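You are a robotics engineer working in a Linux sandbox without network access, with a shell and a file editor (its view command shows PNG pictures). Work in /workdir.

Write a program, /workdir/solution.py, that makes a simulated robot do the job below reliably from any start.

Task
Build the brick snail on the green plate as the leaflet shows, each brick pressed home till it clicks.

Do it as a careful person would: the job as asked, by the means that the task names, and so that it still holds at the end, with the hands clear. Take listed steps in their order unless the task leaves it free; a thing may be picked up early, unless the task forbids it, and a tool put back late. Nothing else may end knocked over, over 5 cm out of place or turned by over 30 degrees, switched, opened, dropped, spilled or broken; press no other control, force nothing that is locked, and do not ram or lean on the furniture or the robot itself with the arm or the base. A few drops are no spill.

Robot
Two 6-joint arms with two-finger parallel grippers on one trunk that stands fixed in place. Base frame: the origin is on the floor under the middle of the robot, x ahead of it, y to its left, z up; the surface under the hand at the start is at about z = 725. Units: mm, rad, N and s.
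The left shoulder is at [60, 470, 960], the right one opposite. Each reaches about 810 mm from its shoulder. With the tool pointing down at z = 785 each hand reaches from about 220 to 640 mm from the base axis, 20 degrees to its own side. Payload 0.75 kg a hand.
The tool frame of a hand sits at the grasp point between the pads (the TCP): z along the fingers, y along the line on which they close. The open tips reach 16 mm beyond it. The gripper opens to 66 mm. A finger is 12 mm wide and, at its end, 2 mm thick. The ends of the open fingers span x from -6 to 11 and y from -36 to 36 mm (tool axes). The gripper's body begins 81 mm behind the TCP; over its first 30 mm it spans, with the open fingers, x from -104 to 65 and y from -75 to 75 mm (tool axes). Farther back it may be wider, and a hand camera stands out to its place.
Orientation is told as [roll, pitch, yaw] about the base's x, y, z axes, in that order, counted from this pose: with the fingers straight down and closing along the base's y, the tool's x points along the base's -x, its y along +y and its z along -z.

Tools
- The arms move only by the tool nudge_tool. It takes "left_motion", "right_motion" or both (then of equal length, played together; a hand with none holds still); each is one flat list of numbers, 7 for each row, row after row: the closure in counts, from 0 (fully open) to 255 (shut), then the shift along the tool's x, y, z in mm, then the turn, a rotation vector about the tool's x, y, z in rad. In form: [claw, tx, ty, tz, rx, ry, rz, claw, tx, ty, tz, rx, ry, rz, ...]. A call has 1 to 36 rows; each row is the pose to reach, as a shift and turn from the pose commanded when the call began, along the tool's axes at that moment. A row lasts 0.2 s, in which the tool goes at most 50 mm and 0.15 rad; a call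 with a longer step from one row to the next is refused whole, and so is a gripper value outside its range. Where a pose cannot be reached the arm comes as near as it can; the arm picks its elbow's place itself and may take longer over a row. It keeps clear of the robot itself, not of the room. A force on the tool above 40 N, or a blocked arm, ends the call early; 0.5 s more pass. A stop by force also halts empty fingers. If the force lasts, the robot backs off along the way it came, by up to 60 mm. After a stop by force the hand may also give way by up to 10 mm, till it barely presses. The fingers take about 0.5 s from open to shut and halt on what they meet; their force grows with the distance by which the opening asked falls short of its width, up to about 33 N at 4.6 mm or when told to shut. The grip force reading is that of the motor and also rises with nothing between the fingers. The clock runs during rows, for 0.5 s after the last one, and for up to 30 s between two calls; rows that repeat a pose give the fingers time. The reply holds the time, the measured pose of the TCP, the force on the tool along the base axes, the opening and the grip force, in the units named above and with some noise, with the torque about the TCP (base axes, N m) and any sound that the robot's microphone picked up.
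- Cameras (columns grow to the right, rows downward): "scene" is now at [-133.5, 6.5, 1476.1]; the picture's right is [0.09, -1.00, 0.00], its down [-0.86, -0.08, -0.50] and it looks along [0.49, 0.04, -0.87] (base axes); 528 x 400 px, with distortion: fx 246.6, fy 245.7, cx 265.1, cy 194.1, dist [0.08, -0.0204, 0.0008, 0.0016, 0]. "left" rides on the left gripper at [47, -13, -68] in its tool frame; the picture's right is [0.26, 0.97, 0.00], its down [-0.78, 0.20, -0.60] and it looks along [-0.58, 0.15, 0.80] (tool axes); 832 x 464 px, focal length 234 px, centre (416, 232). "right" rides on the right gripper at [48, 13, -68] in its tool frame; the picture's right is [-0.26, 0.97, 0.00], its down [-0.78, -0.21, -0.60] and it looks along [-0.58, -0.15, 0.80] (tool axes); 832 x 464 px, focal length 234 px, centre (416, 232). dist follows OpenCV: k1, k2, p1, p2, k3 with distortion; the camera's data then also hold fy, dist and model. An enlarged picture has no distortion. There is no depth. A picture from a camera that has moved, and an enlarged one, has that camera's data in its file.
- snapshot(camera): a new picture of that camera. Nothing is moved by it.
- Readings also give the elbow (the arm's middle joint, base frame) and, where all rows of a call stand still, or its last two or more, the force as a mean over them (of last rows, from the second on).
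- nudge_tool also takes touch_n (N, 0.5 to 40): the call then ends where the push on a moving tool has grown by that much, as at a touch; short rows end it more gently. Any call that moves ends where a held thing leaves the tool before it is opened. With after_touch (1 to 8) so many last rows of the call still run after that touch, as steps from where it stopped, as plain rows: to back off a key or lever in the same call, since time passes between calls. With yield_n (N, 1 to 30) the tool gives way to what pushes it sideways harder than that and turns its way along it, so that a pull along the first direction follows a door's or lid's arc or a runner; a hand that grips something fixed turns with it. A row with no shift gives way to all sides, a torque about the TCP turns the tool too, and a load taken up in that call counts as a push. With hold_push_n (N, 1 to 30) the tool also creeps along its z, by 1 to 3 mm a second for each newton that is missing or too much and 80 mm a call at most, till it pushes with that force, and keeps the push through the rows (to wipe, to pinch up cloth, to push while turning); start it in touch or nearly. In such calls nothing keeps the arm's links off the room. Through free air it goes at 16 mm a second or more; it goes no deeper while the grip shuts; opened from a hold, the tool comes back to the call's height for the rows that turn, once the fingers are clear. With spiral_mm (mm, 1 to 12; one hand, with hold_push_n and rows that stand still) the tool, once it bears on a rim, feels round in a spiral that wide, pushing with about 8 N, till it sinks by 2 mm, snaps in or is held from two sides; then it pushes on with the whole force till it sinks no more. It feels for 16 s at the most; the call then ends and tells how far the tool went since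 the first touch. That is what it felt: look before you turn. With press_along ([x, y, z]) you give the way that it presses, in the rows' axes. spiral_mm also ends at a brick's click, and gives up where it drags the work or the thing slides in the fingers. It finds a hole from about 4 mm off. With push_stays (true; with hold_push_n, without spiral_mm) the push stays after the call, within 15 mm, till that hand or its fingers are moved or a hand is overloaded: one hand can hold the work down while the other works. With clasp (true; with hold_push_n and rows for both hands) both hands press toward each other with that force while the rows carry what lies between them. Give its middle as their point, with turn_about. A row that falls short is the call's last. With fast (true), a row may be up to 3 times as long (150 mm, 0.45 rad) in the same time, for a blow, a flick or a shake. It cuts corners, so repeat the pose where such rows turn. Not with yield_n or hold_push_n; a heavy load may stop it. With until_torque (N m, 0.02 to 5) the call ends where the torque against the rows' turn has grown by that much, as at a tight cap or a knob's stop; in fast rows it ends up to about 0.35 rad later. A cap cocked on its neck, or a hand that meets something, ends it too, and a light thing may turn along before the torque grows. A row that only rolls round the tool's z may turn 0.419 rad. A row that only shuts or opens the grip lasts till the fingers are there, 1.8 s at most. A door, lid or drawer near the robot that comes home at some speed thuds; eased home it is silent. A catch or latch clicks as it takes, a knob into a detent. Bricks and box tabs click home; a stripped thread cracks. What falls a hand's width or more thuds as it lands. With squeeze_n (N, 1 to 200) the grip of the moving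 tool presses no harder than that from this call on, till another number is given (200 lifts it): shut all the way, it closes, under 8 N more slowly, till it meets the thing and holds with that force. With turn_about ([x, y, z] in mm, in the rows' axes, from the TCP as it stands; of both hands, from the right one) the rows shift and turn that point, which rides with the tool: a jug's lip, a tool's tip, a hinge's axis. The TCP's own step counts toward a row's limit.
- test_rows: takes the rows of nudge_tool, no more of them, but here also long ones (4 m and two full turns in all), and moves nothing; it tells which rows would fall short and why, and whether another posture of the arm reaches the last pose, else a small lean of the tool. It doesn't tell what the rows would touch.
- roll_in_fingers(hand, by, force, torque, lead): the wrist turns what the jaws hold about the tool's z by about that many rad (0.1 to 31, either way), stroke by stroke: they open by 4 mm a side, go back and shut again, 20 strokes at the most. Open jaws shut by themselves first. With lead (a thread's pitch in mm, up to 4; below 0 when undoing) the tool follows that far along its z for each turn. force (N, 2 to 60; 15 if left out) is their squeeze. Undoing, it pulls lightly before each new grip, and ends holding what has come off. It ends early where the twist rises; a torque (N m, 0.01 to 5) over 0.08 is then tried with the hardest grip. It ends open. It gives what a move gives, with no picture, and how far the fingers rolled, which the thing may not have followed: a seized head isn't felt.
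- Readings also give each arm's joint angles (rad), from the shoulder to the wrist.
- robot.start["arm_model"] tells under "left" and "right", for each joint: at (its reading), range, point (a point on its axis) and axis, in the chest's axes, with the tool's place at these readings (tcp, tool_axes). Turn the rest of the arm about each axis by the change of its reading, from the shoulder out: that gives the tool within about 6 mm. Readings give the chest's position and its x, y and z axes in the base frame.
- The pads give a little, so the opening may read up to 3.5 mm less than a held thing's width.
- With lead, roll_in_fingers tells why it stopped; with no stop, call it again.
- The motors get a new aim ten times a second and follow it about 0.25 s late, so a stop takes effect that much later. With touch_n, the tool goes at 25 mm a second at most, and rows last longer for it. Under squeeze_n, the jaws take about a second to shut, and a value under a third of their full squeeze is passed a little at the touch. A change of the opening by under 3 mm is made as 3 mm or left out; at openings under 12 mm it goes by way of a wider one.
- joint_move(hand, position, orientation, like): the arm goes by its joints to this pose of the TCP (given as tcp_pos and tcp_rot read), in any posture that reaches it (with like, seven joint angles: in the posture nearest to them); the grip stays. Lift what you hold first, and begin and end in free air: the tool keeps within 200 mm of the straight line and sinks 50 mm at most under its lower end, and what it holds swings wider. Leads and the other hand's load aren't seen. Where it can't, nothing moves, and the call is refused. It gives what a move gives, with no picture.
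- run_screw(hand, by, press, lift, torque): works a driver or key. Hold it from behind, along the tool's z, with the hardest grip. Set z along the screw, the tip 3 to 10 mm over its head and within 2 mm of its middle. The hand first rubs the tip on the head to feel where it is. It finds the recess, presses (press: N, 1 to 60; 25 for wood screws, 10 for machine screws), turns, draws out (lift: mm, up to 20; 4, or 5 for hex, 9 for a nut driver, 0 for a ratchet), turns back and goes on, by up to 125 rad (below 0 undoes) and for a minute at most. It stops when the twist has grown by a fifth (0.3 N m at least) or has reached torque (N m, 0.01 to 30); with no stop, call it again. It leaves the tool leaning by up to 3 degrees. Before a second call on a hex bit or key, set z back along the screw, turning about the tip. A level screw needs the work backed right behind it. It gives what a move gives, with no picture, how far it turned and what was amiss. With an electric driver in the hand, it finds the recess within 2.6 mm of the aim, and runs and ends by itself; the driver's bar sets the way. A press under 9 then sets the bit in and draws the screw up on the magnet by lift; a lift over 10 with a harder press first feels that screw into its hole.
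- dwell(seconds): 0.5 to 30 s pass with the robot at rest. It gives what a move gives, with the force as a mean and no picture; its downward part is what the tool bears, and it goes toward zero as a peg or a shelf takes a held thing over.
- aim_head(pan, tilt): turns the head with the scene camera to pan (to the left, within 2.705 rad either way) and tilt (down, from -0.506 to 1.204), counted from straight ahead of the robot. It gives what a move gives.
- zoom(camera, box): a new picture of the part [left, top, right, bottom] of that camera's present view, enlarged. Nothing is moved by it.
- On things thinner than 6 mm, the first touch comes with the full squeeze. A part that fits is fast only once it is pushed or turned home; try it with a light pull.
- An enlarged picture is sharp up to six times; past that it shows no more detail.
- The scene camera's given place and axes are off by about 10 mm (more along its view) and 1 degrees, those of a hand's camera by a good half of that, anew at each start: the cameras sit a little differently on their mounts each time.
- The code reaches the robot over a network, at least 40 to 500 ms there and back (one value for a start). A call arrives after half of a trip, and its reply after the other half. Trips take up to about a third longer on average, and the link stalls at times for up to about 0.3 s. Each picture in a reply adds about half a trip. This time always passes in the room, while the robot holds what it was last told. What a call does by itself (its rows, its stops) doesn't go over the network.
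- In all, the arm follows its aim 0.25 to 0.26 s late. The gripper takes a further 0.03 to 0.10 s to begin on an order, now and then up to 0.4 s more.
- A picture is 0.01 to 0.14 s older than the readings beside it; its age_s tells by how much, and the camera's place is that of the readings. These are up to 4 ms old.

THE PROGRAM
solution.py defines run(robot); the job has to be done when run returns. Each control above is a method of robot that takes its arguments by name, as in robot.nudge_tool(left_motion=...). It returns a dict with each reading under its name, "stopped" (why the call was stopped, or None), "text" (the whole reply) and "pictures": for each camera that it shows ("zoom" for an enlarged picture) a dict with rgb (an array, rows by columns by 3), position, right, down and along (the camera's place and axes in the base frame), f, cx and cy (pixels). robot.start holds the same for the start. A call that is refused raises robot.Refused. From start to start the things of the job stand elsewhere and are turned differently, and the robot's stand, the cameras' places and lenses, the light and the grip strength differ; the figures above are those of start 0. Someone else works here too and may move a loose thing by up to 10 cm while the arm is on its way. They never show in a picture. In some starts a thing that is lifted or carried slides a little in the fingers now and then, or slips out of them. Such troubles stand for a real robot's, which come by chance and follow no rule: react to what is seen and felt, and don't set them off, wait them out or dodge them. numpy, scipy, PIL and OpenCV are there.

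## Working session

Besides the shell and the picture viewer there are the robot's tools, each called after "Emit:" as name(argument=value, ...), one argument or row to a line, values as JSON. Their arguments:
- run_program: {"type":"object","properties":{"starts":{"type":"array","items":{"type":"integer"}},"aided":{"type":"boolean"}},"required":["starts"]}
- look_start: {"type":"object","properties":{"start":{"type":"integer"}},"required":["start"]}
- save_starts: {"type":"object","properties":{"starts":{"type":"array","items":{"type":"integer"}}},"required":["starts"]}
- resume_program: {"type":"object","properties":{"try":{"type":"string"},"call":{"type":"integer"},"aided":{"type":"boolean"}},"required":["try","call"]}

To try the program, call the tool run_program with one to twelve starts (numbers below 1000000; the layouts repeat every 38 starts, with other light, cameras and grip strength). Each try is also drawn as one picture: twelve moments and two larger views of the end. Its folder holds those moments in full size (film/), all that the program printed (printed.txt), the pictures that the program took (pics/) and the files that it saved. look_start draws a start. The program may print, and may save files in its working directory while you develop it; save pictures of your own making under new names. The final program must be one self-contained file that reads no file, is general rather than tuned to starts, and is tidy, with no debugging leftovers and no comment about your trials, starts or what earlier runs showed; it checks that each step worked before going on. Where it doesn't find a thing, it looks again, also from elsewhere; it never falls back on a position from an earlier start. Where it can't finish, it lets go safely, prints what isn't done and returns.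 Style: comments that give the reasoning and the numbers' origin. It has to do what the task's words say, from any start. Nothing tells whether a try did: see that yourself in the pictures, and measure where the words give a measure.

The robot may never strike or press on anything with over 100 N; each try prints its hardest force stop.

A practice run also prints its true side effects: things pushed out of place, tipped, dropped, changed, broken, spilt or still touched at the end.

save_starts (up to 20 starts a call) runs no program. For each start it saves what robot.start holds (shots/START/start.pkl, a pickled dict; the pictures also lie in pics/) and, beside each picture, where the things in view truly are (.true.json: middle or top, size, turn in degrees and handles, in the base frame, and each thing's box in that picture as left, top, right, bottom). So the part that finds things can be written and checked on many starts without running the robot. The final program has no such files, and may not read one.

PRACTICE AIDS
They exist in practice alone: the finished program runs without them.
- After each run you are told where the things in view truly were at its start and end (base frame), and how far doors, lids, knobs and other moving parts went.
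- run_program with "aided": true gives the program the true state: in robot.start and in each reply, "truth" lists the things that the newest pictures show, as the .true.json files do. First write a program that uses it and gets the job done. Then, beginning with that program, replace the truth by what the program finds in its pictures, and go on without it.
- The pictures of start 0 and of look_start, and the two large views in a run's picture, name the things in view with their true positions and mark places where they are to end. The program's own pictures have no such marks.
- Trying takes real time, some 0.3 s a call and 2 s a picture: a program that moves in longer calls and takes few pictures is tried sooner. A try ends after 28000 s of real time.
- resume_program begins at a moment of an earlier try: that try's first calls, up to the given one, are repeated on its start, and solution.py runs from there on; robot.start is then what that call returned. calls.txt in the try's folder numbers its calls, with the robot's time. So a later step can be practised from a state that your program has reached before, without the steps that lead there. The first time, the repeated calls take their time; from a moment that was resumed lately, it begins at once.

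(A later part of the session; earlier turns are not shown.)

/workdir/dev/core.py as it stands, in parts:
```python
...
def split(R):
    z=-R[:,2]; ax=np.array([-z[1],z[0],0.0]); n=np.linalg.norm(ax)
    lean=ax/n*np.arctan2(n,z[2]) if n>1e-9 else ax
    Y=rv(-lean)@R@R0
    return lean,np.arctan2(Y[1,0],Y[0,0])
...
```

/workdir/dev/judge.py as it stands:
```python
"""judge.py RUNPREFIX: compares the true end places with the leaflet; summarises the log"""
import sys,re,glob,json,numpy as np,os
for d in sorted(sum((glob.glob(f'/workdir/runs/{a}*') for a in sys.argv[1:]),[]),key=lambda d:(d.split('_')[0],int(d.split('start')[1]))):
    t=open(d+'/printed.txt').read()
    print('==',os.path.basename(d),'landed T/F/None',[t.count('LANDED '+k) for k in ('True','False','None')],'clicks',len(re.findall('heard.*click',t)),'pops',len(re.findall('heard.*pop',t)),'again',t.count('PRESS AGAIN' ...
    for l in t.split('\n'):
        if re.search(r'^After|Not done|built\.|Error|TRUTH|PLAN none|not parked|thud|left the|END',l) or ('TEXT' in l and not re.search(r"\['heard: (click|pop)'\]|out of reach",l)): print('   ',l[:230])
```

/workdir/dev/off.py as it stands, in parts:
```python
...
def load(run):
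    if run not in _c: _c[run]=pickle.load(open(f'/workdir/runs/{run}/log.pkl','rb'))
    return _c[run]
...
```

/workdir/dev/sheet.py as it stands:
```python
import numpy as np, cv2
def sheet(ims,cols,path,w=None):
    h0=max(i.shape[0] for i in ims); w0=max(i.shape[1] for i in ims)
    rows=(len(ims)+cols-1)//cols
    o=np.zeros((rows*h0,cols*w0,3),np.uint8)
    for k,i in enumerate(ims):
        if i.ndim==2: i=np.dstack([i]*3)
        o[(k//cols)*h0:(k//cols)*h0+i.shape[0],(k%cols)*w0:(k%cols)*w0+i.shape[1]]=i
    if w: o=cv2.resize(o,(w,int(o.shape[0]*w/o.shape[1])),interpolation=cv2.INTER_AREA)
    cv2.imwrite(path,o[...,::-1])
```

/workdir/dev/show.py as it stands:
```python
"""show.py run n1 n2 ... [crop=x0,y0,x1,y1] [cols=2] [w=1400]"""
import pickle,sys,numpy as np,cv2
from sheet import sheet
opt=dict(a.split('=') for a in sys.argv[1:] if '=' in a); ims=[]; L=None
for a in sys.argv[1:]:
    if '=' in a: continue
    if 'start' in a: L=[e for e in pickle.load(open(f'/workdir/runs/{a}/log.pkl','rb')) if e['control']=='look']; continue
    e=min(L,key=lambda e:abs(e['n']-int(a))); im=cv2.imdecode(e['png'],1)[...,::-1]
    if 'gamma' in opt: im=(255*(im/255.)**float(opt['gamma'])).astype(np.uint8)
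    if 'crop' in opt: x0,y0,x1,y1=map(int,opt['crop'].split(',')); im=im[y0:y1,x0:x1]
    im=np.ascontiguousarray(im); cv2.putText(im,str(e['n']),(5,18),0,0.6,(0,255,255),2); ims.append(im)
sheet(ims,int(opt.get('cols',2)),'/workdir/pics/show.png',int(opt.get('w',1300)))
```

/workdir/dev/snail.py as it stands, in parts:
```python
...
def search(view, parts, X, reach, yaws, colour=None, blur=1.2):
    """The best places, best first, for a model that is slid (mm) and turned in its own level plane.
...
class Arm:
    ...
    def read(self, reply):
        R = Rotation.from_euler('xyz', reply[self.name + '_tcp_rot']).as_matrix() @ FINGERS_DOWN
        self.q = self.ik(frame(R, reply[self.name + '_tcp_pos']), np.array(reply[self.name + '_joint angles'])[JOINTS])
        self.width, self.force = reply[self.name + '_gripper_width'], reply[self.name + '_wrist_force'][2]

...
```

View /workdir/runs/018_start52/film.png

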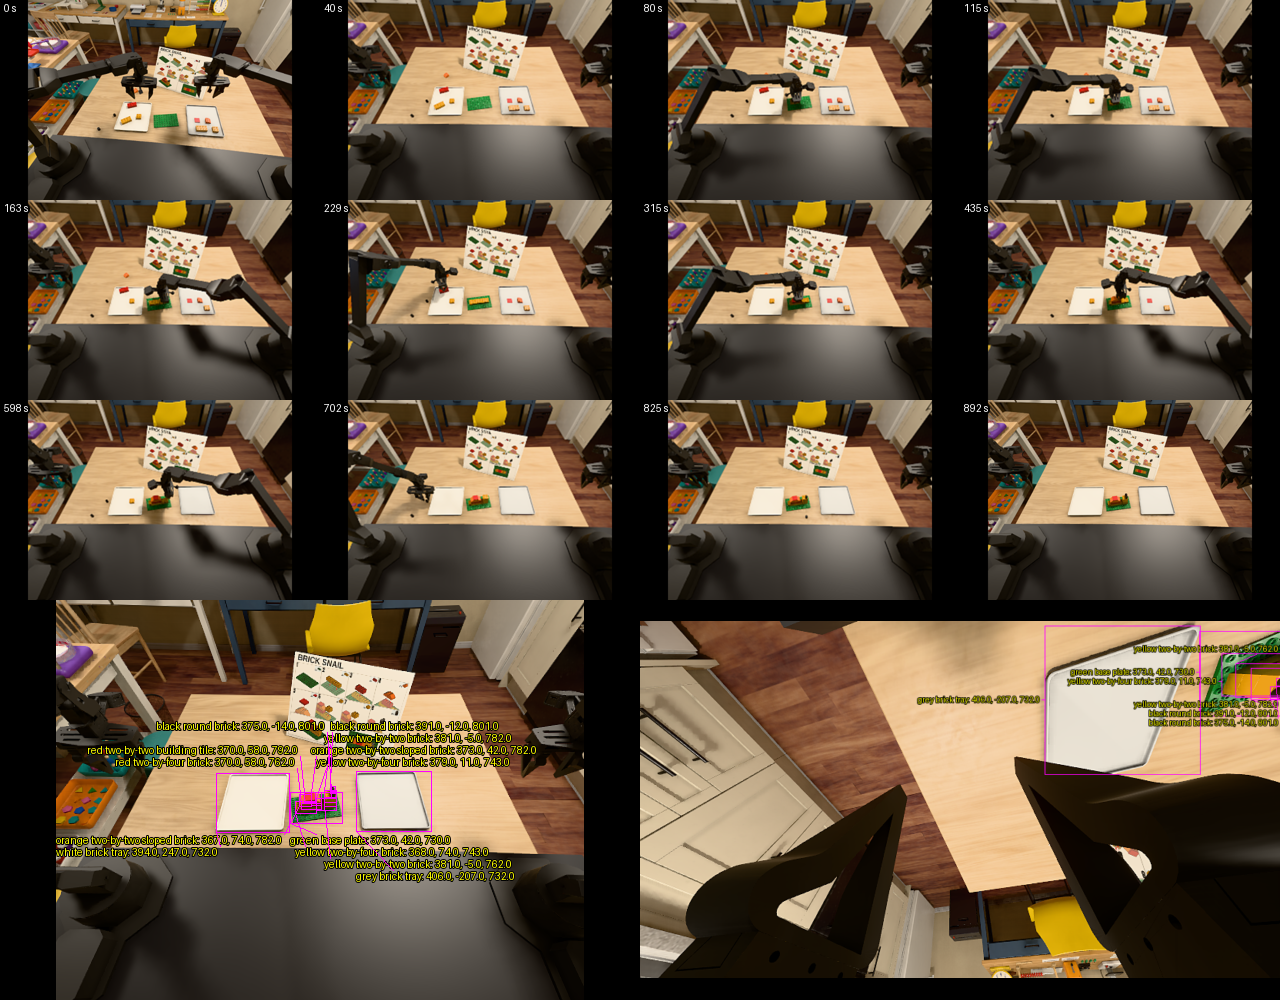

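```bash
cd /workdir && for s in 41 47; do grep -n -B14 -A6 "^After" runs/018_start$s/printed.txt | cut -c1-260; echo; done; grep -n -B10 -A16 "^After" runs/018_start38/printed.txt | cut -c1-260
```

```text
147-[290 338s]      push 12 [-0.15  0.08 -0.57  0.52  0.23 -0.09] 17.1 30.3
148-[291 339s]      push 6 [-0.1   0.21 -0.57  0.52  0.23 -0.09] 12.1 30.3
149-[292 340s]      push 3 [ 0.04  0.39 -0.67  0.52  0.23 -0.09] 4.8 30.3
150-[296 343s]   inspect 0.79 0.74 -0.23186276516651105
151-[296 343s] BUILT 5 home 5
152-[297 348s] PLAN tile red right cost 14.7 at [ 393. -182.  728.] lean [ 0. -0.] yaw 4 spot [290. -30. 725.   0.   0.   0.] real 732
153-[300 352s]   spy 0.80 [-3.1 -1.5  0.8  0.   0.  -0.6]
154-[303 355s]   spy 0.93 [ 0.1  0.1  0.8  0.   0.  -0.2]
155-[310 362s]   feel 0.90 tile [ 0.9  0.   0.6  0.1  0.  -0.2]
156-[310 362s]   fetched True 30.7 0.93 [ 0.9  0.   0.6  0.1  0.  -0.2]
157-[312 365s]   feel 0.92 tile [-0.1  0.   0.1 -0.  -0.1 -0. ]
158-[321 378s] PLAN tile red left cost 7.8 at [292. -31. 725.] lean [ 0. -0.] yaw 0 spot None real 765
159-[323 383s]   spy 0.74 [ 3.1  6.9 -2.8  0.   0.  -0.3]
160-[326 386s]   spy 0.94 [-0.2  0.8  0.4  0.   0.   0.1]
161:After 5 bricks: the fingers have met something
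162-[332 392s] TRUTH at trouble [('left', array([295., -25., 741.]), 45.1), ('right', array([ 298., -471., 1002.]), 45.9)]
163-[345 407s] SURVEY [414.5  16.1 725.    0.    0.  156.1] [('sqy', 399, 213, 727, 0.82), ('sqy', 334, -291, 726, 0.77), ('tir', 289, -29, 728, 0.79), ('rob', 502, 284, 727, 0.69), ('rob', 365, 307, 727, 0.69), ('rob', 309, -271, 727, 0.12), ('rob', 264, -162
164-[345 407s] RESUME Step(kind='tile', colour='red', x=-16, y=0, layer=3, turn=0)
165-[346 407s] PLAN tile red left cost 8.6 at [289. -29. 728.] lean [ -0. -12.] yaw -0 spot None real 801
166-[348 418s]   spy 0.72 [ 4.4  4.8 -3.4  0.   0.  -0. ]
167-[351 421s]   spy 0.95 [ 0.4  0.4 -0.2  0.   0.   0. ]

176-[352 372s]      push 20 [ 0.76  0.12  0.11 -0.19 -0.45 -0.27] 16.0 30.5
177-[353 373s]      push 5 [ 1.04  0.16  0.1  -0.19 -0.57 -0.27] 8.0 30.5
178-[354 374s]      push 3 [ 0.95  0.18  0.1  -0.3  -0.46 -0.24] 5.7 30.5
179-[358 378s]   inspect 0.82 0.73 0.19361424429271779
180-[358 378s] BUILT 5 home 5
181-[359 382s] PLAN tile red right cost 7.3 at [ 382. -132.  727.] lean [ 0. -0.] yaw 7 spot [290. -15. 725.   0.   0.   0.] real 772
182-[362 387s]   spy 0.89 [ 3.8 -1.1  1.1  0.   0.   2.2]
183-[365 389s]   spy 0.92 [ 1.1 -1.1  0.3  0.   0.  -0.3]
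184-[372 396s]   feel 0.92 tile [ 0.8 -0.1 -0.2  0.   0.2 -0.1]
185-[372 396s]   fetched True 30.7 0.92 [ 0.8 -0.1 -0.2  0.   0.2 -0.1]
186-[374 399s]   feel 0.92 tile [-0.   0.   0.   0.   0.2  0. ]
187-[383 411s] PLAN tile red left cost 0.3 at [293. -19. 725.] lean [ 0. -0.] yaw -0 spot None real 802
188-[385 415s]   spy 0.80 [ 1.5  4.3 -2.3  0.   0.  -0.1]
189-[388 417s]   spy 0.94 [0.1 0.8 0.7 0.  0.  0. ]
190:After 5 bricks: the fingers have met something
191-[393 423s] TRUTH at trouble [('left', array([294., -15., 741.]), 44.9), ('right', array([ 294., -471.,  999.]), 45.8)]
192-[406 438s] SURVEY [456.6 106.1 725.    0.    0.  148.1] [('sqy', 410, 286, 727, 0.81), ('sqy', 332, -236, 726, 0.75), ('lor', 427, -567, 727, 0.48), ('tir', 288, -16, 727, 0.9), ('slo', 636, -557, 727, 0.3), ('slo', 398, -551, 727, 0.33), ('slo', 341, -550
193-[406 438s] RESUME Step(kind='tile', colour='red', x=-16, y=0, layer=3, turn=0)
194-[407 438s] TEST left hand would fall short: row 8, 9, 10 (row 8: joint 6 at its end (1 is at the shoulder); short by 14.0 mm a
195-[408 438s] PLAN tile red left cost 0.8 at [288. -16. 727.] lean [ 0. -0.] yaw -92 spot None real 835
196-[410 448s]   spy 0.73 [ 2.4 -2.2 -2.3  0.   0.   1. ]

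39-[91 106s] TEST right hand would fall short: row 4, 5 (row 4: the arm would meet the robot's body; short by 60.0 mm and 0.0 ra
40-[92 106s] TEST right hand would fall short: row 8, 9, 10, 11, 12 (row 8: joint 6 at its end (1 is at the shoulder); short by 
41-[93 106s] TEST right hand would fall short: row 8, 9, 10, 11, 12 (row 8: joint 6 at its end (1 is at the shoulder); short by 
42-[94 106s] TEST right hand would fall short: row 4, 5 (row 4: the arm would meet the robot's body; short by 80.0 mm and 0.0 ra
43-[95 106s] TEST right hand would fall short: row 4, 5 (row 4: the arm would meet the robot's body; short by 37.0 mm and 0.0 ra
44-[96 106s] TEST right hand would fall short: row 8, 9, 10, 11, 12 (row 8: joint 6 at its end (1 is at the shoulder); short by 
45-[97 106s] TEST right hand would fall short: row 8, 9, 10, 11, 12 (row 8: joint 6 at its end (1 is at the shoulder); short by 
46-[98 106s] PLAN long yellow right cost 12.3 at [ 224. -298.  729.] lean [-3. 18.] yaw 100 spot None real 180
47-[100 112s]   spy 0.75 [ 0.9 -3.3  0.1  0.   0.  -0.2]
48-[103 114s]   spy 0.83 [-1.  -0.2 -0.2  0.   0.  -0. ]
49:After 1 bricks: the held brick can't be made out
50-[112 122s] TRUTH at trouble [('left', array([ 298.,  471., 1002.]), 45.5), ('right', array([ 234., -293.,  788.]), 32.6)]
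51-[133 146s] SURVEY [ 348.4 -115.6  725.     0.     0.    13.3] [('loy', 492, -287, 727, 0.75), ('sqy', 339, 117, 726, 0.8), ('sqy', 241, -386, 728, 0.7), ('lor', 356, 300, 727, 0.78), ('tir', 291, -279, 729, 0.86), ('tir', 703, -106, 727, 0.35), ('slo', 407,
52-[133 146s] RESUME Step(kind='long', colour='yellow', x=32, y=0, layer=0, turn=0)
53-[133 146s] PLAN long yellow right cost 0.0 at [ 492. -287.  727.] lean [ 0. -0.] yaw 99 spot None real 250
54-[135 156s]   spy 0.73 [ 4.1  3.6 -1.6  0.   0.  -0.4]
55-[138 159s]   spy 0.82 [-0.4  0.3 -0.8  0.   0.  -0.1]
56-[145 166s]   feel 0.80 long [ 0.8 -0.   1.2 -0.4 -0.4  0.3]
57-[145 166s]   fetched True 30.3 0.82 [ 0.8 -0.   1.2 -0.4 -0.4  0.3]
58-[147 170s]   sight 0.74 0.96 REL [-75.61  -2.23  41.18  -0.17   0.92   0.36] F 1.6 plate [ 349.9 -114.7  724.9   -0.2   -0.1   12.7] H [-0.7  0.  23.6]
59-[147 170s]   slant [ 0.43 -0.12]
60-[150 173s]   sight 0.80 0.80 REL [ 6.96 -3.14 21.63 -0.44  0.75  0.09] F 2.2 plate [ 349.6 -115.2  724.8    0.1   -0.2   12.6] H [-0.8 -0.  23.7]
61-[153 176s]   sight 0.80 0.79 REL [ 7.95 -1.88 20.57 -0.18  0.68  0.07] F 2.3 plate [ 349.7 -115.1  725.2    0.    -0.2   12.6] H [-0.8 -0.  23.8]
62-[155 177s]   sight 0.79 0.78 REL [ 3.67 -1.82 14.73 -0.24  0.79  0.05] F 2.2 plate [ 349.6 -115.1  724.9    0.1   -0.3   12.6] H [-0.8 -0.  23.7]
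63-[157 178s]   sight 0.78 0.79 REL [ 1.43 -0.89 10.9  -0.19  0.78  0.04] F 2.6 plate [ 349.6 -115.1  724.8   -0.    -0.3   12.6] H [-0.8 -0.  23.7]
64-[159 179s]   sight 0.75 0.79 REL [ 0.98 -0.35  7.38 -0.17  0.74  0.06] F 1.5 plate [ 349.7 -115.2  724.9    0.    -0.2   12.6] H [-0.7 -0.  23.7]
65-[161 180s]   sight 0.77 0.79 REL [ 0.98  0.19  5.96 -0.1   0.66  0.04] F 2.4 plate [ 349.8 -115.2  725.    -0.    -0.2   12.6] H [-0.7 -0.  23.7]
```

```bash
cd /workdir && grep -n -E "SURVEY|LOOKED|PLAN|fetched" runs/018_start49/printed.txt | cut -c1-420 | head -40
```

```text
1:[7 7s] SURVEY [345.3 -11.1 725.    0.    0.   67.6] [('loy', 395, 243, 725, 0.79), ('loy', 339, -263, 726, 0.74), ('sqy', 343, -344, 727, 0.76), ('sqy', 395, 176, 727, 0.77), ('lor', 480, 196, 726, 0.8), ('tir', 400, -242, 728, 0.91), ('slo', 402, -309, 728, 0.78), ('slo', 548, 162, 727, 0.75), ('rob', 335, 259, 727, 0.66), ('rob', 281, 351, 727, 0.65)]
5:[22 32s] SURVEY [343.8  -3.8 725.    0.    0.   67.7] [('loy', 393, 250, 725, 0.8), ('loy', 338, -256, 727, 0.74), ('sqy', 341, -337, 727, 0.76), ('sqy', 393, 184, 727, 0.77), ('lor', 479, 203, 726, 0.8), ('tir', 399, -234, 728, 0.91), ('slo', 400, -302, 728, 0.77), ('slo', 547, 169, 727, 0.76), ('rob', 280, 359, 727, 0.68), ('rob', 333, 267, 727, 0.66), ('rob', 308, -222, 727, 0.13)]
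6:[22 32s] PLAN long yellow right cost 0.0 at [ 338. -256.  727.] lean [ 0. -0.] yaw 96 spot None real 60
10:[33 51s]   fetched True 30.3 0.83 [ 0.7  0.1  0.7 -0.  -0.1 -0.2]
31:[63 82s] PLAN long yellow left cost 0.0 at [393. 250. 725.] lean [ 0. -0.] yaw -52 spot None real 139
35:[75 94s]   fetched True 30.7 0.84 [0.5 0.1 1.2 0.8 0.2 0.1]
56:[105 122s] PLAN long red left cost 1.6 at [479. 203. 726.] lean [ 0. -0.] yaw 82 spot None real 219
60:[120 140s]   fetched True 30.3 0.83 [-0.3 -0.   2.9 -0.1 -0.4 -0.2]
81:[149 176s] PLAN slope orange right cost 0.0 at [ 400. -302.  728.] lean [ 0. -0.] yaw 93 spot None real 318
85:[160 188s]   fetched True 30.3 0.84 [-0.3 -0.1  1.1 -0.  -0.  -0. ]
114:[202 228s] PLAN slope orange left cost 2.2 at [547. 169. 727.] lean [ 0. -0.] yaw -28 spot None real 446
117:[210 237s] LOOKED [547. 169. 727.] []
118:[210 237s]   fetched False 65.5 0.63 
119:[210 237s] PLAN none slope orange []
120:[213 244s] LOOKED [342.  -3. 730.] []
121:[213 244s] PLAN none slope orange []
122:[215 248s] LOOKED [ 230. -400.  730.] []
123:[215 248s] PLAN none slope orange []
124:[217 251s] LOOKED [ 230. -200.  730.] []
125:[217 251s] PLAN none slope orange []
126:[222 265s] LOOKED [230.   0. 730.] []
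127:[222 265s] PLAN none slope orange []
128:[224 267s] LOOKED [230. 200. 730.] []
129:[224 267s] PLAN none slope orange []
130:[226 270s] LOOKED [230. 400. 730.] []
131:[226 270s] PLAN none slope orange []
132:[229 278s] LOOKED [ 480. -400.  730.] []
133:[229 278s] PLAN none slope orange []
134:[231 280s] LOOKED [ 480. -200.  730.] []
135:[231 280s] PLAN none slope orange []
136:[234 287s] LOOKED [480.   0. 730.] [('slo', 632, 230, 723, 0.7)]
137:[234 287s] PLAN slope orange left cost 12.8 at [632. 230. 723.] lean [-8. -9.] yaw -40 spot None real 550
141:[247 302s]   fetched True 30.3 0.82 [ 1.   0.1  1.3 -0.2  1.   0.1]
161:[279 336s] PLAN tile red right cost 0.0 at [ 399. -234.  728.] lean [ 0. -0.] yaw 5 spot None real 686
165:[291 349s]   fetched True 30.7 0.94 [ 2.2 -0.   0.4 -0.  -0.   0. ]
181:[314 375s] PLAN square yellow left cost 0.0 at [393. 184. 727.] lean [ 0. -0.] yaw 5 spot None real 752
185:[325 387s]   fetched True 30.3 0.88 [ 0.8  0.1  1.3 -0.   0.2 -0.2]
202:[349 415s] PLAN square yellow right cost 6.0 at [ 341. -337.  727.] lean [  1. -12.] yaw 3 spot None real 804
206:[361 428s]   fetched True 30.3 0.90 [ 2.1 -0.   0.7 -0.1  0.3 -0.1]
224:[389 458s] PLAN round black left cost 0.0 at [280. 359. 727.] lean [ 0. -0.] yaw 0 spot None real 859
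```

```bash
cd /workdir/dev && cat > t33.py <<'E'
from off import *
import sys
for run,a,b in (('018_start41',323,333),('018_start41',348,360),('018_start47',385,394),('018_start47',410,422)):
    print(run)
    for e in load(run):
        if a<=e['n']<=b and e['control']=='state': print(e['n'],e['pose'][:3,3].round(1),e['force'],np.round((e['q']-e['cmd'])*1000,1))
        if a<=e['n']<=b and e['control']=='shift': print('    shift',e['way'].round(1))
E
python3 t33.py; grep -h -E "fetched True.*" ../runs/018_start41/printed.txt ../runs/018_start47/printed.txt; grep -h -E "feel.*tile" ../runs/01[4568]*/printed.txt | awk '{print $5,$6,$7,$8,$9,$10,$11,$12}' | head -70
```

```text
018_start41
324 [293.8 -29.5 811.8] 1.5 [ -6.1   7.5 -14.   -6.8   8.8  -4.3]
325 [296.9 -24.3 765.1] 2.2 [ -0.5  10.2 -31.4  -5.4  24.2   7. ]
328 [295.4 -21.9 757. ] -3.1 [ -4.2  48.1 -10.3  -5.2   4.1   2.1]
329 [295.4 -22.5 756.3] 0.1 [-6.5 26.3  2.5 -4.2  9.1 -1.6]
    shift [-0.7 -1.7 -9.3]
330 [296.  -27.  749.3] 2.9 [-6.   7.2  6.  -4.3  5.4  0.2]
    shift [ -0.7  -1.1 -16.5]
331 [295.6 -26.2 743.2] 1.6 [-5.8  2.4  3.  -3.2  0.2  0. ]
    shift [-1.4  3.7 -9.5]
332 [295.1 -24.8 740.9] 9.6 [-4.8  3.  -2.3 -5.2 -0.3  1.9]
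    shift [-1.1  3.1 -3.4]
333 [294.9 -27.  741.3] 7.3 [-3.7  2.1 -1.7 -2.  -9.9  1.5]
018_start41
349 [287.2 -25.4 812.8] 1.9 [ -2.6  10.6  -9.  -12.2  13.7   3.5]
350 [293.6 -23.1 768.3] 2.9 [  0.4   4.  -17.5 -13.8  15.8   4.3]
353 [293.8 -23.4 766. ] 2.4 [  0.2   4.4 -10.8 -19.7   9.7   5.6]
354 [293.6 -23.6 764.1] 2.4 [ -6.    0.5 -10.3 -17.9   8.8   2.8]
    shift [-3.3 -0.9 -3.8]
355 [291.4 -24.3 760.4] 2.2 [ -7.5   1.3 -12.3 -17.8  10.    1.1]
    shift [-3.1 -0.7 -3.9]
356 [290.2 -24.3 749.9] 2.4 [ -6.7   1.7 -11.9 -18.1   9.4   2.5]
    shift [ -0.8  -0.  -10.2]
357 [289.9 -23.5 742.2] 3.2 [ -5.7  -0.3  -7.7 -19.2   9.3   3.8]
    shift [ 0.4  0.  -7.6]
358 [289.8 -23.6 742.1] 5.5 [ -5.4   0.2  -8.5 -19.1   9.8   5. ]
359 [290.  -22.9 767.5] -4.1 [ -5.   45.2  -7.9 -10.3  -5.1   7.6]
018_start47
386 [291.7 -15.7 810. ] 2.8 [-1.3  2.4  2.7 -9.6  2.2  4.9]
387 [295.4 -13.8 765.7] 2.7 [  0.6   3.9 -18.5  -6.9  17.5   0.5]
390 [295.  -12.9 761.7] -2.7 [ -2.7  41.9 -12.1  -8.2  12.5  -3.5]
391 [296.7 -16.8 761.9] 1.5 [-3.9 11.4 -0.1 -9.1  7.2 -4.5]
    shift [ -0.4  -1.4 -13.2]
392 [295.2 -18.5 747.4] 1.7 [-2.4  2.  -6.9 -6.5  6.9 -4.4]
    shift [ -2.3   2.9 -21.3]
393 [293.6 -15.4 741.4] 12.1 [  0.1   4.4 -15.2  -6.6  12.9  -1.9]
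    shift [-0.9  4.8 -6.9]
394 [293.7 -16.6 742. ] 3.1 [  0.2   4.  -16.5  -4.2  10.1  -1.2]
018_start47
411 [292.3 -11.3 815.4] 1.9 [ -7.5   0.6  -5.7 -17.8  10.3   3.9]
412 [293.5 -14.3 767.5] 3.0 [ -6.2   1.   -4.8 -14.6  17.2  -1. ]
415 [294.2 -16.3 762.2] 2.8 [ -5.6  -0.  -12.8 -15.1  10.3   3.2]
416 [291.4 -17.2 760. ] 2.4 [ -7.    0.4 -10.2 -16.1   9.3   5.4]
    shift [-3.4 -2.  -1.3]
417 [290.1 -16.8 746.4] 2.6 [ -7.1   3.2  -6.5 -15.6   8.6   5.4]
    shift [ -0.5  -1.1 -11.1]
418 [290.7 -17.7 741.3] 4.2 [ -7.7   1.6  -4.8 -14.5  11.1   4.3]
    shift [ 0.8 -1.6 -5.5]
419 [291.3 -18.9 741.3] 7.0 [ -7.7   0.8  -3.2 -14.3   2.7   4.3]
420 [290.5 -18.6 767.9] -3.5 [ -7.1  39.2  -1.3 -10.6 -11.1   4.9]
422 [426.  125.8 850.5] -2.3 [-0.3 34.9 -3.  -1.8 -0.7  2.6]
[34 54s]   fetched True 30.3 0.86 [-1.5  0.  -0.2  0.6  0.   0.2]
[76 100s]   fetched True 30.3 0.85 [ 1.2  0.1  1.6 -0.  -0.5  0.1]
[101 132s]   fetched True 30.3 0.83 [-0.9 -0.   0.7  0.5 -0.3  0.1]
[140 172s]   fetched True 30.3 0.85 [ 0.5 -0.1  0.9 -0.1  0.2 -0.2]
[196 228s]   fetched True 30.3 0.81 [ 0.9  0.1  0.8  0.3  0.5 -0.2]
[241 278s]   fetched True 30.3 0.89 [ 1.6  0.   0.6 -0.   0.3 -0.1]
[267 312s]   fetched True 30.3 0.81 [-0.4 -0.1 -0.7 -0.3 -0.4 -0.3]
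[310 362s]   fetched True 30.7 0.93 [ 0.9  0.   0.6  0.1  0.  -0.2]
[360 429s]   fetched True 30.7 0.95 [-1.3 -0.1 -0.2  0.  -0.2  0. ]
[414 481s]   fetched True 30.3 0.81 [-0.7 -0.1 -0.5 -0.1 -0.9 -0.1]
[450 521s]   fetched True 30.3 0.86 [ 0.1  0.1  0.7  0.2 -0.4 -0.1]
[474 552s]   fetched True 30.3 0.84 [-1.8 -0.   0.7  0.4  0.2  0.1]
[507 589s]   fetched True 14.4 0.73 [-0.1 -0.3  0.6  0.   0.1  0. ]
[577 658s]   fetched True 14.4 0.77 [-0.1  1.3  2.6 -0.1 -0.  -0. ]
[33 51s]   fetched True 30.5 0.82 [ 0.6 -0.1  1.   0.4  0.5 -0.1]
[95 108s]   fetched True 30.7 0.83 [-0.7  0.1  1.7  0.7  0.  -0.1]
[119 138s]   fetched True 30.7 0.84 [ 0.  -0.2  0.9 -0.5 -0.9 -0.4]
[178 190s]   fetched True 30.5 0.83 [ 0.7 -0.1  1.1 -0.   0.5 -0.3]
[235 242s]   fetched True 30.5 0.85 [-0.2  0.1 -0.7 -0.3  0.3  0.1]
[274 285s]   fetched True 30.7 0.84 [ 0.7 -0.   0.4 -0.3  0.1 -0.3]
[303 320s]   fetched True 30.7 0.83 [ 0.3  0.2  0.8  0.5  0.8 -0.2]
[329 350s]   fetched True 30.5 0.82 [ 0.  -0.1  1.8 -0.2 -0.1 -0.2]
[372 396s]   fetched True 30.7 0.92 [ 0.8 -0.1 -0.2  0.   0.2 -0.1]
[421 457s]   fetched True 30.7 0.91 [-0.1 -0.1  0.2 -0.1  0.  -0.1]
[473 503s]   fetched True 30.5 0.86 [ 1.3 -0.1 -0.3  0.2  0.6 -0.2]
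[512 543s]   fetched True 30.5 0.84 [ 1.4 -0.   0.8  0.1  0.7 -0. ]
[535 573s]   fetched True 30.7 0.83 [-0.1 -0.2  0.6 -0.5 -0.6 -0.6]
[576 612s]   fetched True 14.4 0.82 [-0.2  1.   1.5  0.   0.   0. ]
[611 650s]   fetched True 14.4 0.82 [-0.2  0.4  1.4 -0.   0.  -0. ]
tile [ 1.4 -0.1 -0.3 0. -0. -0.1]
tile [-0.3 0.1 -1.2 -0. 0.2 0. ]
tile [ 0.4 -0.1 0. -0. 0.1 -0.
tile [-0. -0. 0.1 -0.1 0. 0. ]
tile [-0.8 -0. 0.5 0. 0. 0.1] 
tile [-0.3 -0.3 0.8 0. 0.3 0.1] 
tile [ 0.8 -0.1 0. -0. 0.1 0.
tile [ 0.6 -0.1 0.4 -0. 0.1 0.1]
tile [ 1.4 -0.1 0.4 0. -0.1 -0.
tile [-0.1 -0. 0.1 -0. -0.2 0.1] 
tile [ 0.1 -0.1 -0.4 0. 0.2 0.
tile [ 1.3 0. 0.4 -0. -0. -0.1]
tile [ 0.3 -0.1 -0.1 -0.1 0.1 0.1]
tile [ 0.7 -0.1 -0.5 0.1 0.2 -0.1]
tile [-0. 0. 0.1 0. 0.1 -0. ]
tile [-1. -0.2 0.4 0.1 0. 0.1] 
tile [-0.6 -0.1 0.7 -0.1 0. 0.1] 
tile [ 1.4 -0.1 0.2 0. 0.1 -0.
tile [-0. 0. 0. -0. 0. 0.1] 
tile [-0.3 -0.1 0.4 0. 0.1 0. ]
tile [ 1.9 -0. 0.1 0.1 0.1 -0.3]
tile [-0. -0. 0. 0. -0. -0.1] 
tile [-0.1 0. 0.3 0. -0.1 0. ]
tile [-1.9 -0. -0.1 -0. -0.1 -0.3] 
tile [0. 0.1 0.7 0. 0.1 0. ]
tile [ 0.1 -0.1 -3.1 0. 0. 0.
tile [ 0.4 -0.1 -0. 0. 0.1 -0.1]
tile [-0.1 -0. 0.1 -0. -0.1 0. ]
tile [ 1.4 0.1 0.1 -0. 0. 0.
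tile [ 0.8 -0.1 0.8 0. -0.2 -0.1]
tile [ 0.7 -0. -0.1 0. -0.1 -0.1]
tile [-0. -0. 0.1 -0. -0.2 -0. ]
tile [-0.1 0. 0.8 -0. -0.2 0. ]
tile [ 1.4 -0.1 -0.3 -0.1 0.1 0.2]
tile [ 1.3 -0.1 0.2 -0.1 -0.2 0.2]
tile [ 1.4 -0.1 -0. 0. 0. -0.
tile [-0. -0. 0. -0. -0. 0.] 
tile [-1.4 -0.1 0.1 0. 0.2 -0. ]
tile [ 0.3 -0. 0.5 -0. 0.1 -0.1]
tile [-0.1 0. 0.1 -0. -0. -0. ]
tile [-0.8 -0.1 -0.5 -0.1 -0.2 -0.2] 
tile [ 0.4 -0.1 -0.4 -0. -0.1 0.1]
tile [-0.1 -0. 0.1 -0. -0.2 0.1] 
tile [-1.2 -0.1 0.7 0. 0.1 -0. ]
tile [-0.9 -0. -0. -0.1 0.1 0.1] 
tile [ 0.8 0. 0.1 0. -0.1 -0.
tile [ 0.1 0. 0.5 0. -0.2 -0.1]
tile [-1. -0.3 -0.2 -0.1 0.4 0.2] 
tile [-0.1 0. 0.1 -0.1 0.2 0.1] 
tile [-0.5 0.1 0.6 -0.1 -0.2 0.2] 
tile [ 1.2 -0.1 0.2 -0.1 -0.1 0.2]
tile [ 0.9 0. 0.6 0.1 0. -0.2]
tile [-0.1 0. 0.1 -0. -0.1 -0. ]
tile [-1.3 -0.1 -0.2 0. -0.2 0. ]
tile [-1.1 -0.1 0.4 -0.1 0.1 0.1] 
tile [ 0.8 -0.1 -0.2 0. 0.2 -0.1]
tile [-0. 0. 0. 0. 0.2 0. ]
tile [-0.1 -0.1 0.2 -0.1 0. -0.1] 
tile [ 2.2 -0. 0.4 -0. -0. 0.
tile [-0.1 -0.1 -0. -0. -0. 0. ]
tile [-0.1 0. 0.6 -0.1 0.3 -0. ]
tile [-0.1 -0.1 -0.3 0.1 0. -0. ]
tile [-1.3 -0.3 -0.9 -0.1 0.4 -0. ]
tile [-0.1 -0. 0.2 -0.1 0.2 -0. ]
tile [ 1.5 -0.1 0.2 0. 0.2 0.2]
```

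```bash
cd /workdir && python3 - <<'E'
import glob,re,numpy as np
for f in sorted(glob.glob('runs/01[2-8]*/printed.txt')):
    L=open(f).read().split('\n')
    for i,l in enumerate(L):
        m=re.search(r'PLAN (\w+) \w+ (\w+) cost (\S+) at \[(.*?)\] lean \[(.*?)\] yaw (\S+) spot (\S+)',l)
        if m:
            lean=np.array(m[5].split(),float); yaw=np.radians(float(m[6])); x=np.array([np.cos(yaw),np.sin(yaw)])
            roll=lean@x
            if abs(roll)>5:
                nxt=[k for k in L[i+1:i+9] if 'fetched' in k or k.startswith('After')]
                print(f[5:-12],m[1],'roll %.0f'%roll,'pitch %.0f'%(lean@[-x[1],x[0]]),m[4],m[7],nxt[:1])
E
```

```text
013_start0 long roll 10 pitch 0  237. -307.  727. None ['[131 137s]   fetched True 31.4 0.87 [ 1.3 -1.7 -0.9 -7.5 -0.3 -0.1]']
016_start38 long roll 18 pitch -0  230. -303.  728. None ['[154 206s]   fetched True 32.6 0.83 [ 0.2  0.9 -0.4 -0.1 -0.4 -0. ]']
017_start0 long roll 18 pitch -12  220. -301.  730. None ["After 1 bricks: the held brick can't be made out"]
018_start38 long roll 18 pitch -0  224. -298.  729. None ["After 1 bricks: the held brick can't be made out"]
```

```bash
cd /workdir && grep -n -A28 "def seatings" dev/snail_v016.py | cut -c1-170; grep -n -A40 "^\[15[0-4] " runs/016_start38/printed.txt | cut -c1-200 | head -70; python3 dev/judge.py 016 | cut -c1-200
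```

```text
1021:    def seatings(self, arm, kind, seat, turn, pitch):
1022-        """Ways to set a brick on its seat as (cost, its pose in the hand)."""
1023-        here, grasps = level(self.plate, TABLE) @ seat, [grasp_of(kind, t, pitch) for t in seat_turns(kind, turn)]
1024-        return [(2 * arm.strain(here @ G) + arm.doubt(here @ G), inv(G)) for G in grasps]
1025-
1026-    def direct_legs(self, brick, seat, rolls=ROLLS):
1027-        for cost, arm, turn, pitch, roll in self.picks(brick, rolls):
1028-            for more, held in self.seatings(arm, brick.kind, seat, turn, pitch):
1029-                yield Leg(cost + more, arm, brick, grasp_of(brick.kind, turn, pitch, roll), held, None)
1030-
1031-    def spots(self, kind, near):
1032-        """A few free places for a brick, as (x, y, z), those with the least near(place) first."""
1033-        need, places = np.linalg.norm(SHAPES[kind].half) + 22, []
1034-        for (z, room), x, y in product(self.room.items(), range(275, 560, 15), range(-450, 451, 15)):
1035-            p, spare = np.array([x, y, z]), room[y - TABLE_AREA[0][1], x - TABLE_AREA[0][0]] - need
1036-            spare = min(spare, outside(self.plate, SHAPES['plate'].half, p) - need)
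1037-            if spare > -12 and all(np.linalg.norm(b.pose[:3, 3] - p) > need + SHAPES[b.kind].half[0] for b in self.bricks):
1038-                places.append((near(p) + max(-spare, 0) / 2, p))
1039-        chosen = []
1040-        for _, p in sorted(places, key=lambda place: place[0]):
1041-            if len(chosen) < 4 and all(np.linalg.norm(p - other) > 40 for other in chosen):
1042-                chosen.append(p)
1043-        return chosen
1044-
1045-    def relay_legs(self, brick, seat):
1046-        """First legs to a spot that both arms reach, from where the brick can go on to its seat."""
1047-        picks = sorted(self.picks(brick), key=lambda pick: pick[0])[:30]
1048-        shared = self.spots(brick.kind, lambda p: sum(arm.strain(pointing_down(p + TIP * UP, 0)) for arm in self.arms)
1049-                            if abs(p[1]) < 70 else 50 + abs(p[1]) / 10)
58:[154 206s]   feel 0.46 long [ 0.2  0.9 -0.4 -0.1 -0.4 -0. ]
59:[154 206s]   fetched True 32.6 0.83 [ 0.2  0.9 -0.4 -0.1 -0.4 -0. ]
60-[157 210s]   feel 0.47 long [-0.1  0.   0.3 -0.2 -0.2  0. ]
61-[157 210s]   sight 0.47 0.94 REL [-72.57  -2.07  43.67  -0.7   -0.19   0.13] F 1.1 plate [ 350.1 -113.8  724.9   -0.1    0.1   12.6] H [-0.   0.9 25.2]
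62-[157 210s]   slant [ 0.43 -0.12]
63-[161 215s]   feel 0.46 long [-0.  -0.1 -0.4 -0.3 -0.   0. ]
64-[161 215s]   sight 0.46 0.80 REL [10.64 -4.75 21.2  -0.72  0.54 -0.28] F 2.1 plate [ 350.1 -114.1  724.8   -0.    -0.2   12.4] H [-0.   0.8 25.6]
65-[165 218s]   feel 0.47 long [-0.  -0.1  0.1 -0.1  0.2  0.1]
66-[165 218s]   sight 0.47 0.81 REL [ 7.95 -4.74 21.36 -0.14  0.66 -0.44] F 2.4 plate [ 350.1 -114.   724.5   -0.1   -0.3   12.5] H [-0.   0.7 25.5]
67-[168 221s]   feel 0.46 long [-0.  -0.  -0.1 -0.1  0.1  0.1]
68-[168 221s]   sight 0.46 0.77 REL [ 5.66 -1.56 16.04 -0.26  0.77 -0.36] F 2.3 plate [ 350.  -114.   724.7   -0.    -0.4   12.4] H [-0.   0.7 25.6]
69-[171 223s]   feel 0.47 long [-0.   0.   0.1  0.1 -0.2 -0. ]
70-[171 223s]   sight 0.47 0.79 REL [ 2.57 -0.16  9.81 -0.12  0.43 -0.41] F 2.6 plate [ 350.1 -114.1  724.8   -0.    -0.3   12.4] H [ 0.   0.7 25.5]
71-[174 225s]   feel 0.48 long [-0.8  0.1  0.4  0.3  0.6 -0.2]
72-[174 225s]   sight 0.48 0.78 REL [ 0.53 -0.2   8.07  0.21  0.99 -0.7 ] F 2.6 plate [ 350.  -113.9  724.6   -0.1   -0.3   12.4] H [ 0.8  0.8 25.1]
73-[177 227s]   feel 0.47 long [-0.3  0.  -0.1 -0.   0.5 -0.2]
74-[177 227s]   sight 0.47 0.78 REL [ 0.49  0.24  7.79  0.27  1.36 -0.91] F 6.3 plate [ 350.1 -113.9  724.7   -0.1   -0.3   12.4] H [ 1.2  0.8 25.2]
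75-[180 230s]   feel 0.45 long [-0.2  0.1  1.3  0.3  0.4  0.1]
76-[180 230s]   sight 0.45 0.79 REL [ 0.49  0.19  8.34  0.68  1.52 -0.77] F 9.1 plate [ 350.8 -113.1  724.6   -0.1   -0.3   12.5] H [ 1.3  0.9 24. ]
77-[183 231s]   feel 0.82 long [ 1.3 -0.9 -0.1  0.4 -0.8 -0.1]
78-[183 231s]   sight 0.82 0.78 REL [ 1.51 -2.46  4.3   0.96  0.62 -0.82] F 7.1 plate [ 350.7 -112.1  724.5   -0.    -0.3   12.4] H [ 0.1 -0.  24. ]
79-[183 231s]   LANDED False
80-[184 231s]   sight 0.75 0.78 REL [ 1.48 -2.38  4.28  1.03  0.61 -0.86] F 7.1 plate [ 350.7 -112.1  724.6   -0.    -0.3   12.4] H [ 0.1  0.  24. ]
81-[187 235s]   sight 0.79 0.79 REL [-0.25 -3.38 16.69  0.43  1.54 -0.69] F -3.8 plate [ 347.7 -113.3  724.6   -0.    -0.3   12.1] H [-0.   0.  24.1]
82-[187 235s]   CAUGHT False
83-[187 235s]   slant [0.45 0.  ]
84-[190 237s]   sight 0.79 0.79 REL [ 9.71 -2.1  21.69 -0.32  0.09 -0.16] F 1.6 plate [ 346.7 -113.9  724.7   -0.    -0.2   11.9] H [ 0.1  0.  24.1]
85-[192 239s]   sight 0.80 0.78 REL [ 5.54 -0.39 15.2  -0.33  0.25 -0.16] F 1.6 plate [ 346.7 -113.8  724.8   -0.    -0.4   11.9] H [ 0.   0.  24.1]
86-[194 240s]   sight 0.79 0.80 REL [ 2.99  0.62 10.64 -0.21  0.16 -0.25] F 2.3 plate [ 346.7 -113.9  724.7   -0.1   -0.3   11.9] H [ 0.1 -0.  24.1]
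87-[196 241s]   sight 0.78 0.79 REL [ 0.8   0.12  7.25 -0.23  0.24 -0.3 ] F 2.6 plate [ 346.6 -113.8  724.6   -0.1   -0.4   11.9] H [ 0.1  0.  24. ]
88-[198 242s]   sight 0.77 0.78 REL [ 0.87  0.14  5.91 -0.24  0.17 -0.28] F 3.0 plate [ 346.6 -113.8  724.7   -0.1   -0.3   11.9] H [ 0.   0.  24.1]
89-[200 243s]   sight 0.69 0.80 REL [-0.32 -0.3   4.16 -0.23  0.19 -0.28] F 2.4 plate [ 346.7 -113.7  724.9   -0.1   -0.3   11.9] H [ 0.1  0.  24. ]
90-[202 246s]      push 8 [ 0.3  -0.04  2.89  0.02 -0.14 -0.21] 15.2 30.3
91-[203 246s]   sight 0.71 0.79 REL [-0.06 -0.08  3.02 -0.01 -0.1  -0.02] F 15.2 plate [ 347.  -113.6  724.8   -0.1   -0.3   11.7] H [ 0.1 -0.  24. ]
92-[203 246s]   LANDED True
93-[204 247s]      push 20 [-0.08 -0.01  2.97  0.04 -0.14  0.03] 13.8 30.3
94-[205 248s]      push 26 [-0.07  0.01  2.67  0.1  -0.14  0.03] 22.4 30.3
95-[206 249s] TEXT ['heard: click']
96-[206 249s]      push 31 [-1.2  -0.85 -0.43 -0.06  0.15  0.03] 25.1 30.3
97-[207 250s]      push 10 [-1.32 -0.82 -0.43 -0.27  0.45 -0.08] 16.1 30.3
98-[208 251s]      push 5 [-1.32 -0.82 -0.43 -0.27  0.45 -0.08] 9.5 30.3
99-[209 252s]      push 3 [-1.3  -0.72 -0.43 -0.27  0.45 -0.08] 6.3 30.3
== 016_start38 landed T/F/None [10, 2, 0] clicks 9 pops 0 again 4 relays 6 missed 0
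    [87 107s] PLAN none long yellow [('square', 'yellow', [343.0, 117.0, 727.0], 0.8), ('square', 'yellow', [244.0, -389.0, 728.0], 0.68), ('square', 'yellow', [238.0, -321.0, 727.0], 0.49)]
    [101 136s] PLAN none long yellow [('square', 'yellow', [244.0, -389.0, 728.0], 0.68), ('square', 'yellow', [238.0, -321.0, 727.0], 0.49), ('square', 'yellow', [336.0, 112.0, 727.0], 0.75), ('squar
    After 1 bricks: none is to be had
    [101 136s] TRUTH at trouble [('left', array([ 302.,  470., 1004.]), 45.5), ('right', array([ 422., -299.,  901.]), 65.9)]
    [111 145s] PLAN none long yellow [('square', 'yellow', [337.0, 116.0, 726.0], 0.8), ('square', 'yellow', [239.0, -383.0, 728.0], 0.69), ('square', 'yellow', [232.0, -316.0, 727.0], 0.49)]
    [124 178s] PLAN none long yellow [('square', 'yellow', [232.0, -316.0, 727.0], 0.49), ('square', 'yellow', [335.0, 112.0, 727.0], 0.77), ('square', 'yellow', [222.0, -280.0, 729.0], 0.67), ('squar
    After 1 bricks: none is to be had
    [124 178s] TRUTH at trouble [('left', array([ 299.,  470., 1006.]), 65.9), ('right', array([ 421., -302.,  899.]), 65.9)]
    [775 856s] TEXT ['stopped in row 2 (right hand): the force on the tool passed its limit at 42 N (the readings are from after the stop); the commanded pose is now the measured one']
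    The snail is built.
    [784 868s] END real 1314 
== 016_start39 landed T/F/None [10, 2, 0] clicks 9 pops 0 again 4 relays 0 missed 1
    [563 788s] TEXT ['stopped in row 2 (right hand): the force on the tool passed its limit at 43 N (the readings are from after the stop); the commanded pose is now the measured one']
    The snail is built.
    [573 806s] END real 1213 
== 016_start40 landed T/F/None [10, 6, 0] clicks 10 pops 0 again 0 relays 5 missed 1
    The snail is built.
    [632 840s] END real 1199 
== 016_start41 landed T/F/None [9, 12, 0] clicks 8 pops 0 again 0 relays 5 missed 1
    After 8 bricks: it isn't on its seat
    [591 660s] TRUTH at trouble [('left', array([353.,  53., 854.]), 65.9), ('right', array([ 297., -470., 1002.]), 45.5)]
    After 8 bricks: the held brick can't be made out
    [753 830s] TRUTH at trouble [('left', array([358.,  12., 834.]), 14.8), ('right', array([ 301., -470., 1000.]), 65.9)]
    After 8 bricks: the held brick can't be made out
    [755 834s] TRUTH at trouble [('left', array([270., -17., 773.]), 14.8), ('right', array([ 301., -470., 1000.]), 65.9)]
    After 8 bricks: the held brick can't be made out
    [757 836s] TRUTH at trouble [('left', array([269., -28., 768.]), 14.8), ('right', array([ 301., -470., 1000.]), 65.9)]
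    After 8 bricks: the held brick can't be made out
    Not done: black round, black round
    [762 847s] END real 1436 
== 016_start42 landed T/F/None [10, 2, 0] clicks 10 pops 0 again 0 relays 3 missed 0
    The snail is built.
    [521 549s] END real 796 
== 016_start43 landed T/F/None [9, 5, 0] clicks 9 pops 0 again 4 relays 3 missed 1
    [665 697s] TEXT ['stopped in row 2 (right hand): the force on the tool passed its limit at 41 N (the readings are from after the stop); the commanded pose is now the measured one']
    The snail is built.
    [675 712s] END real 1106 
== 016_start44 landed T/F/None [10, 6, 0] clicks 10 pops 0 again 0 relays 6 missed 0
    The snail is built.
    [654 863s] END real 1230 
== 016_start57 landed T/F/None [10, 8, 0] clicks 10 pops 0 again 0 relays 1 missed 0
    The snail is built.
    [581 601s] END real 931 
```

```bash
cd /workdir/dev && python3 show.py 018_start38 103 112 016_start38 154 017_start0 167 cols=2 w=1300
```

```text
(no output)
```

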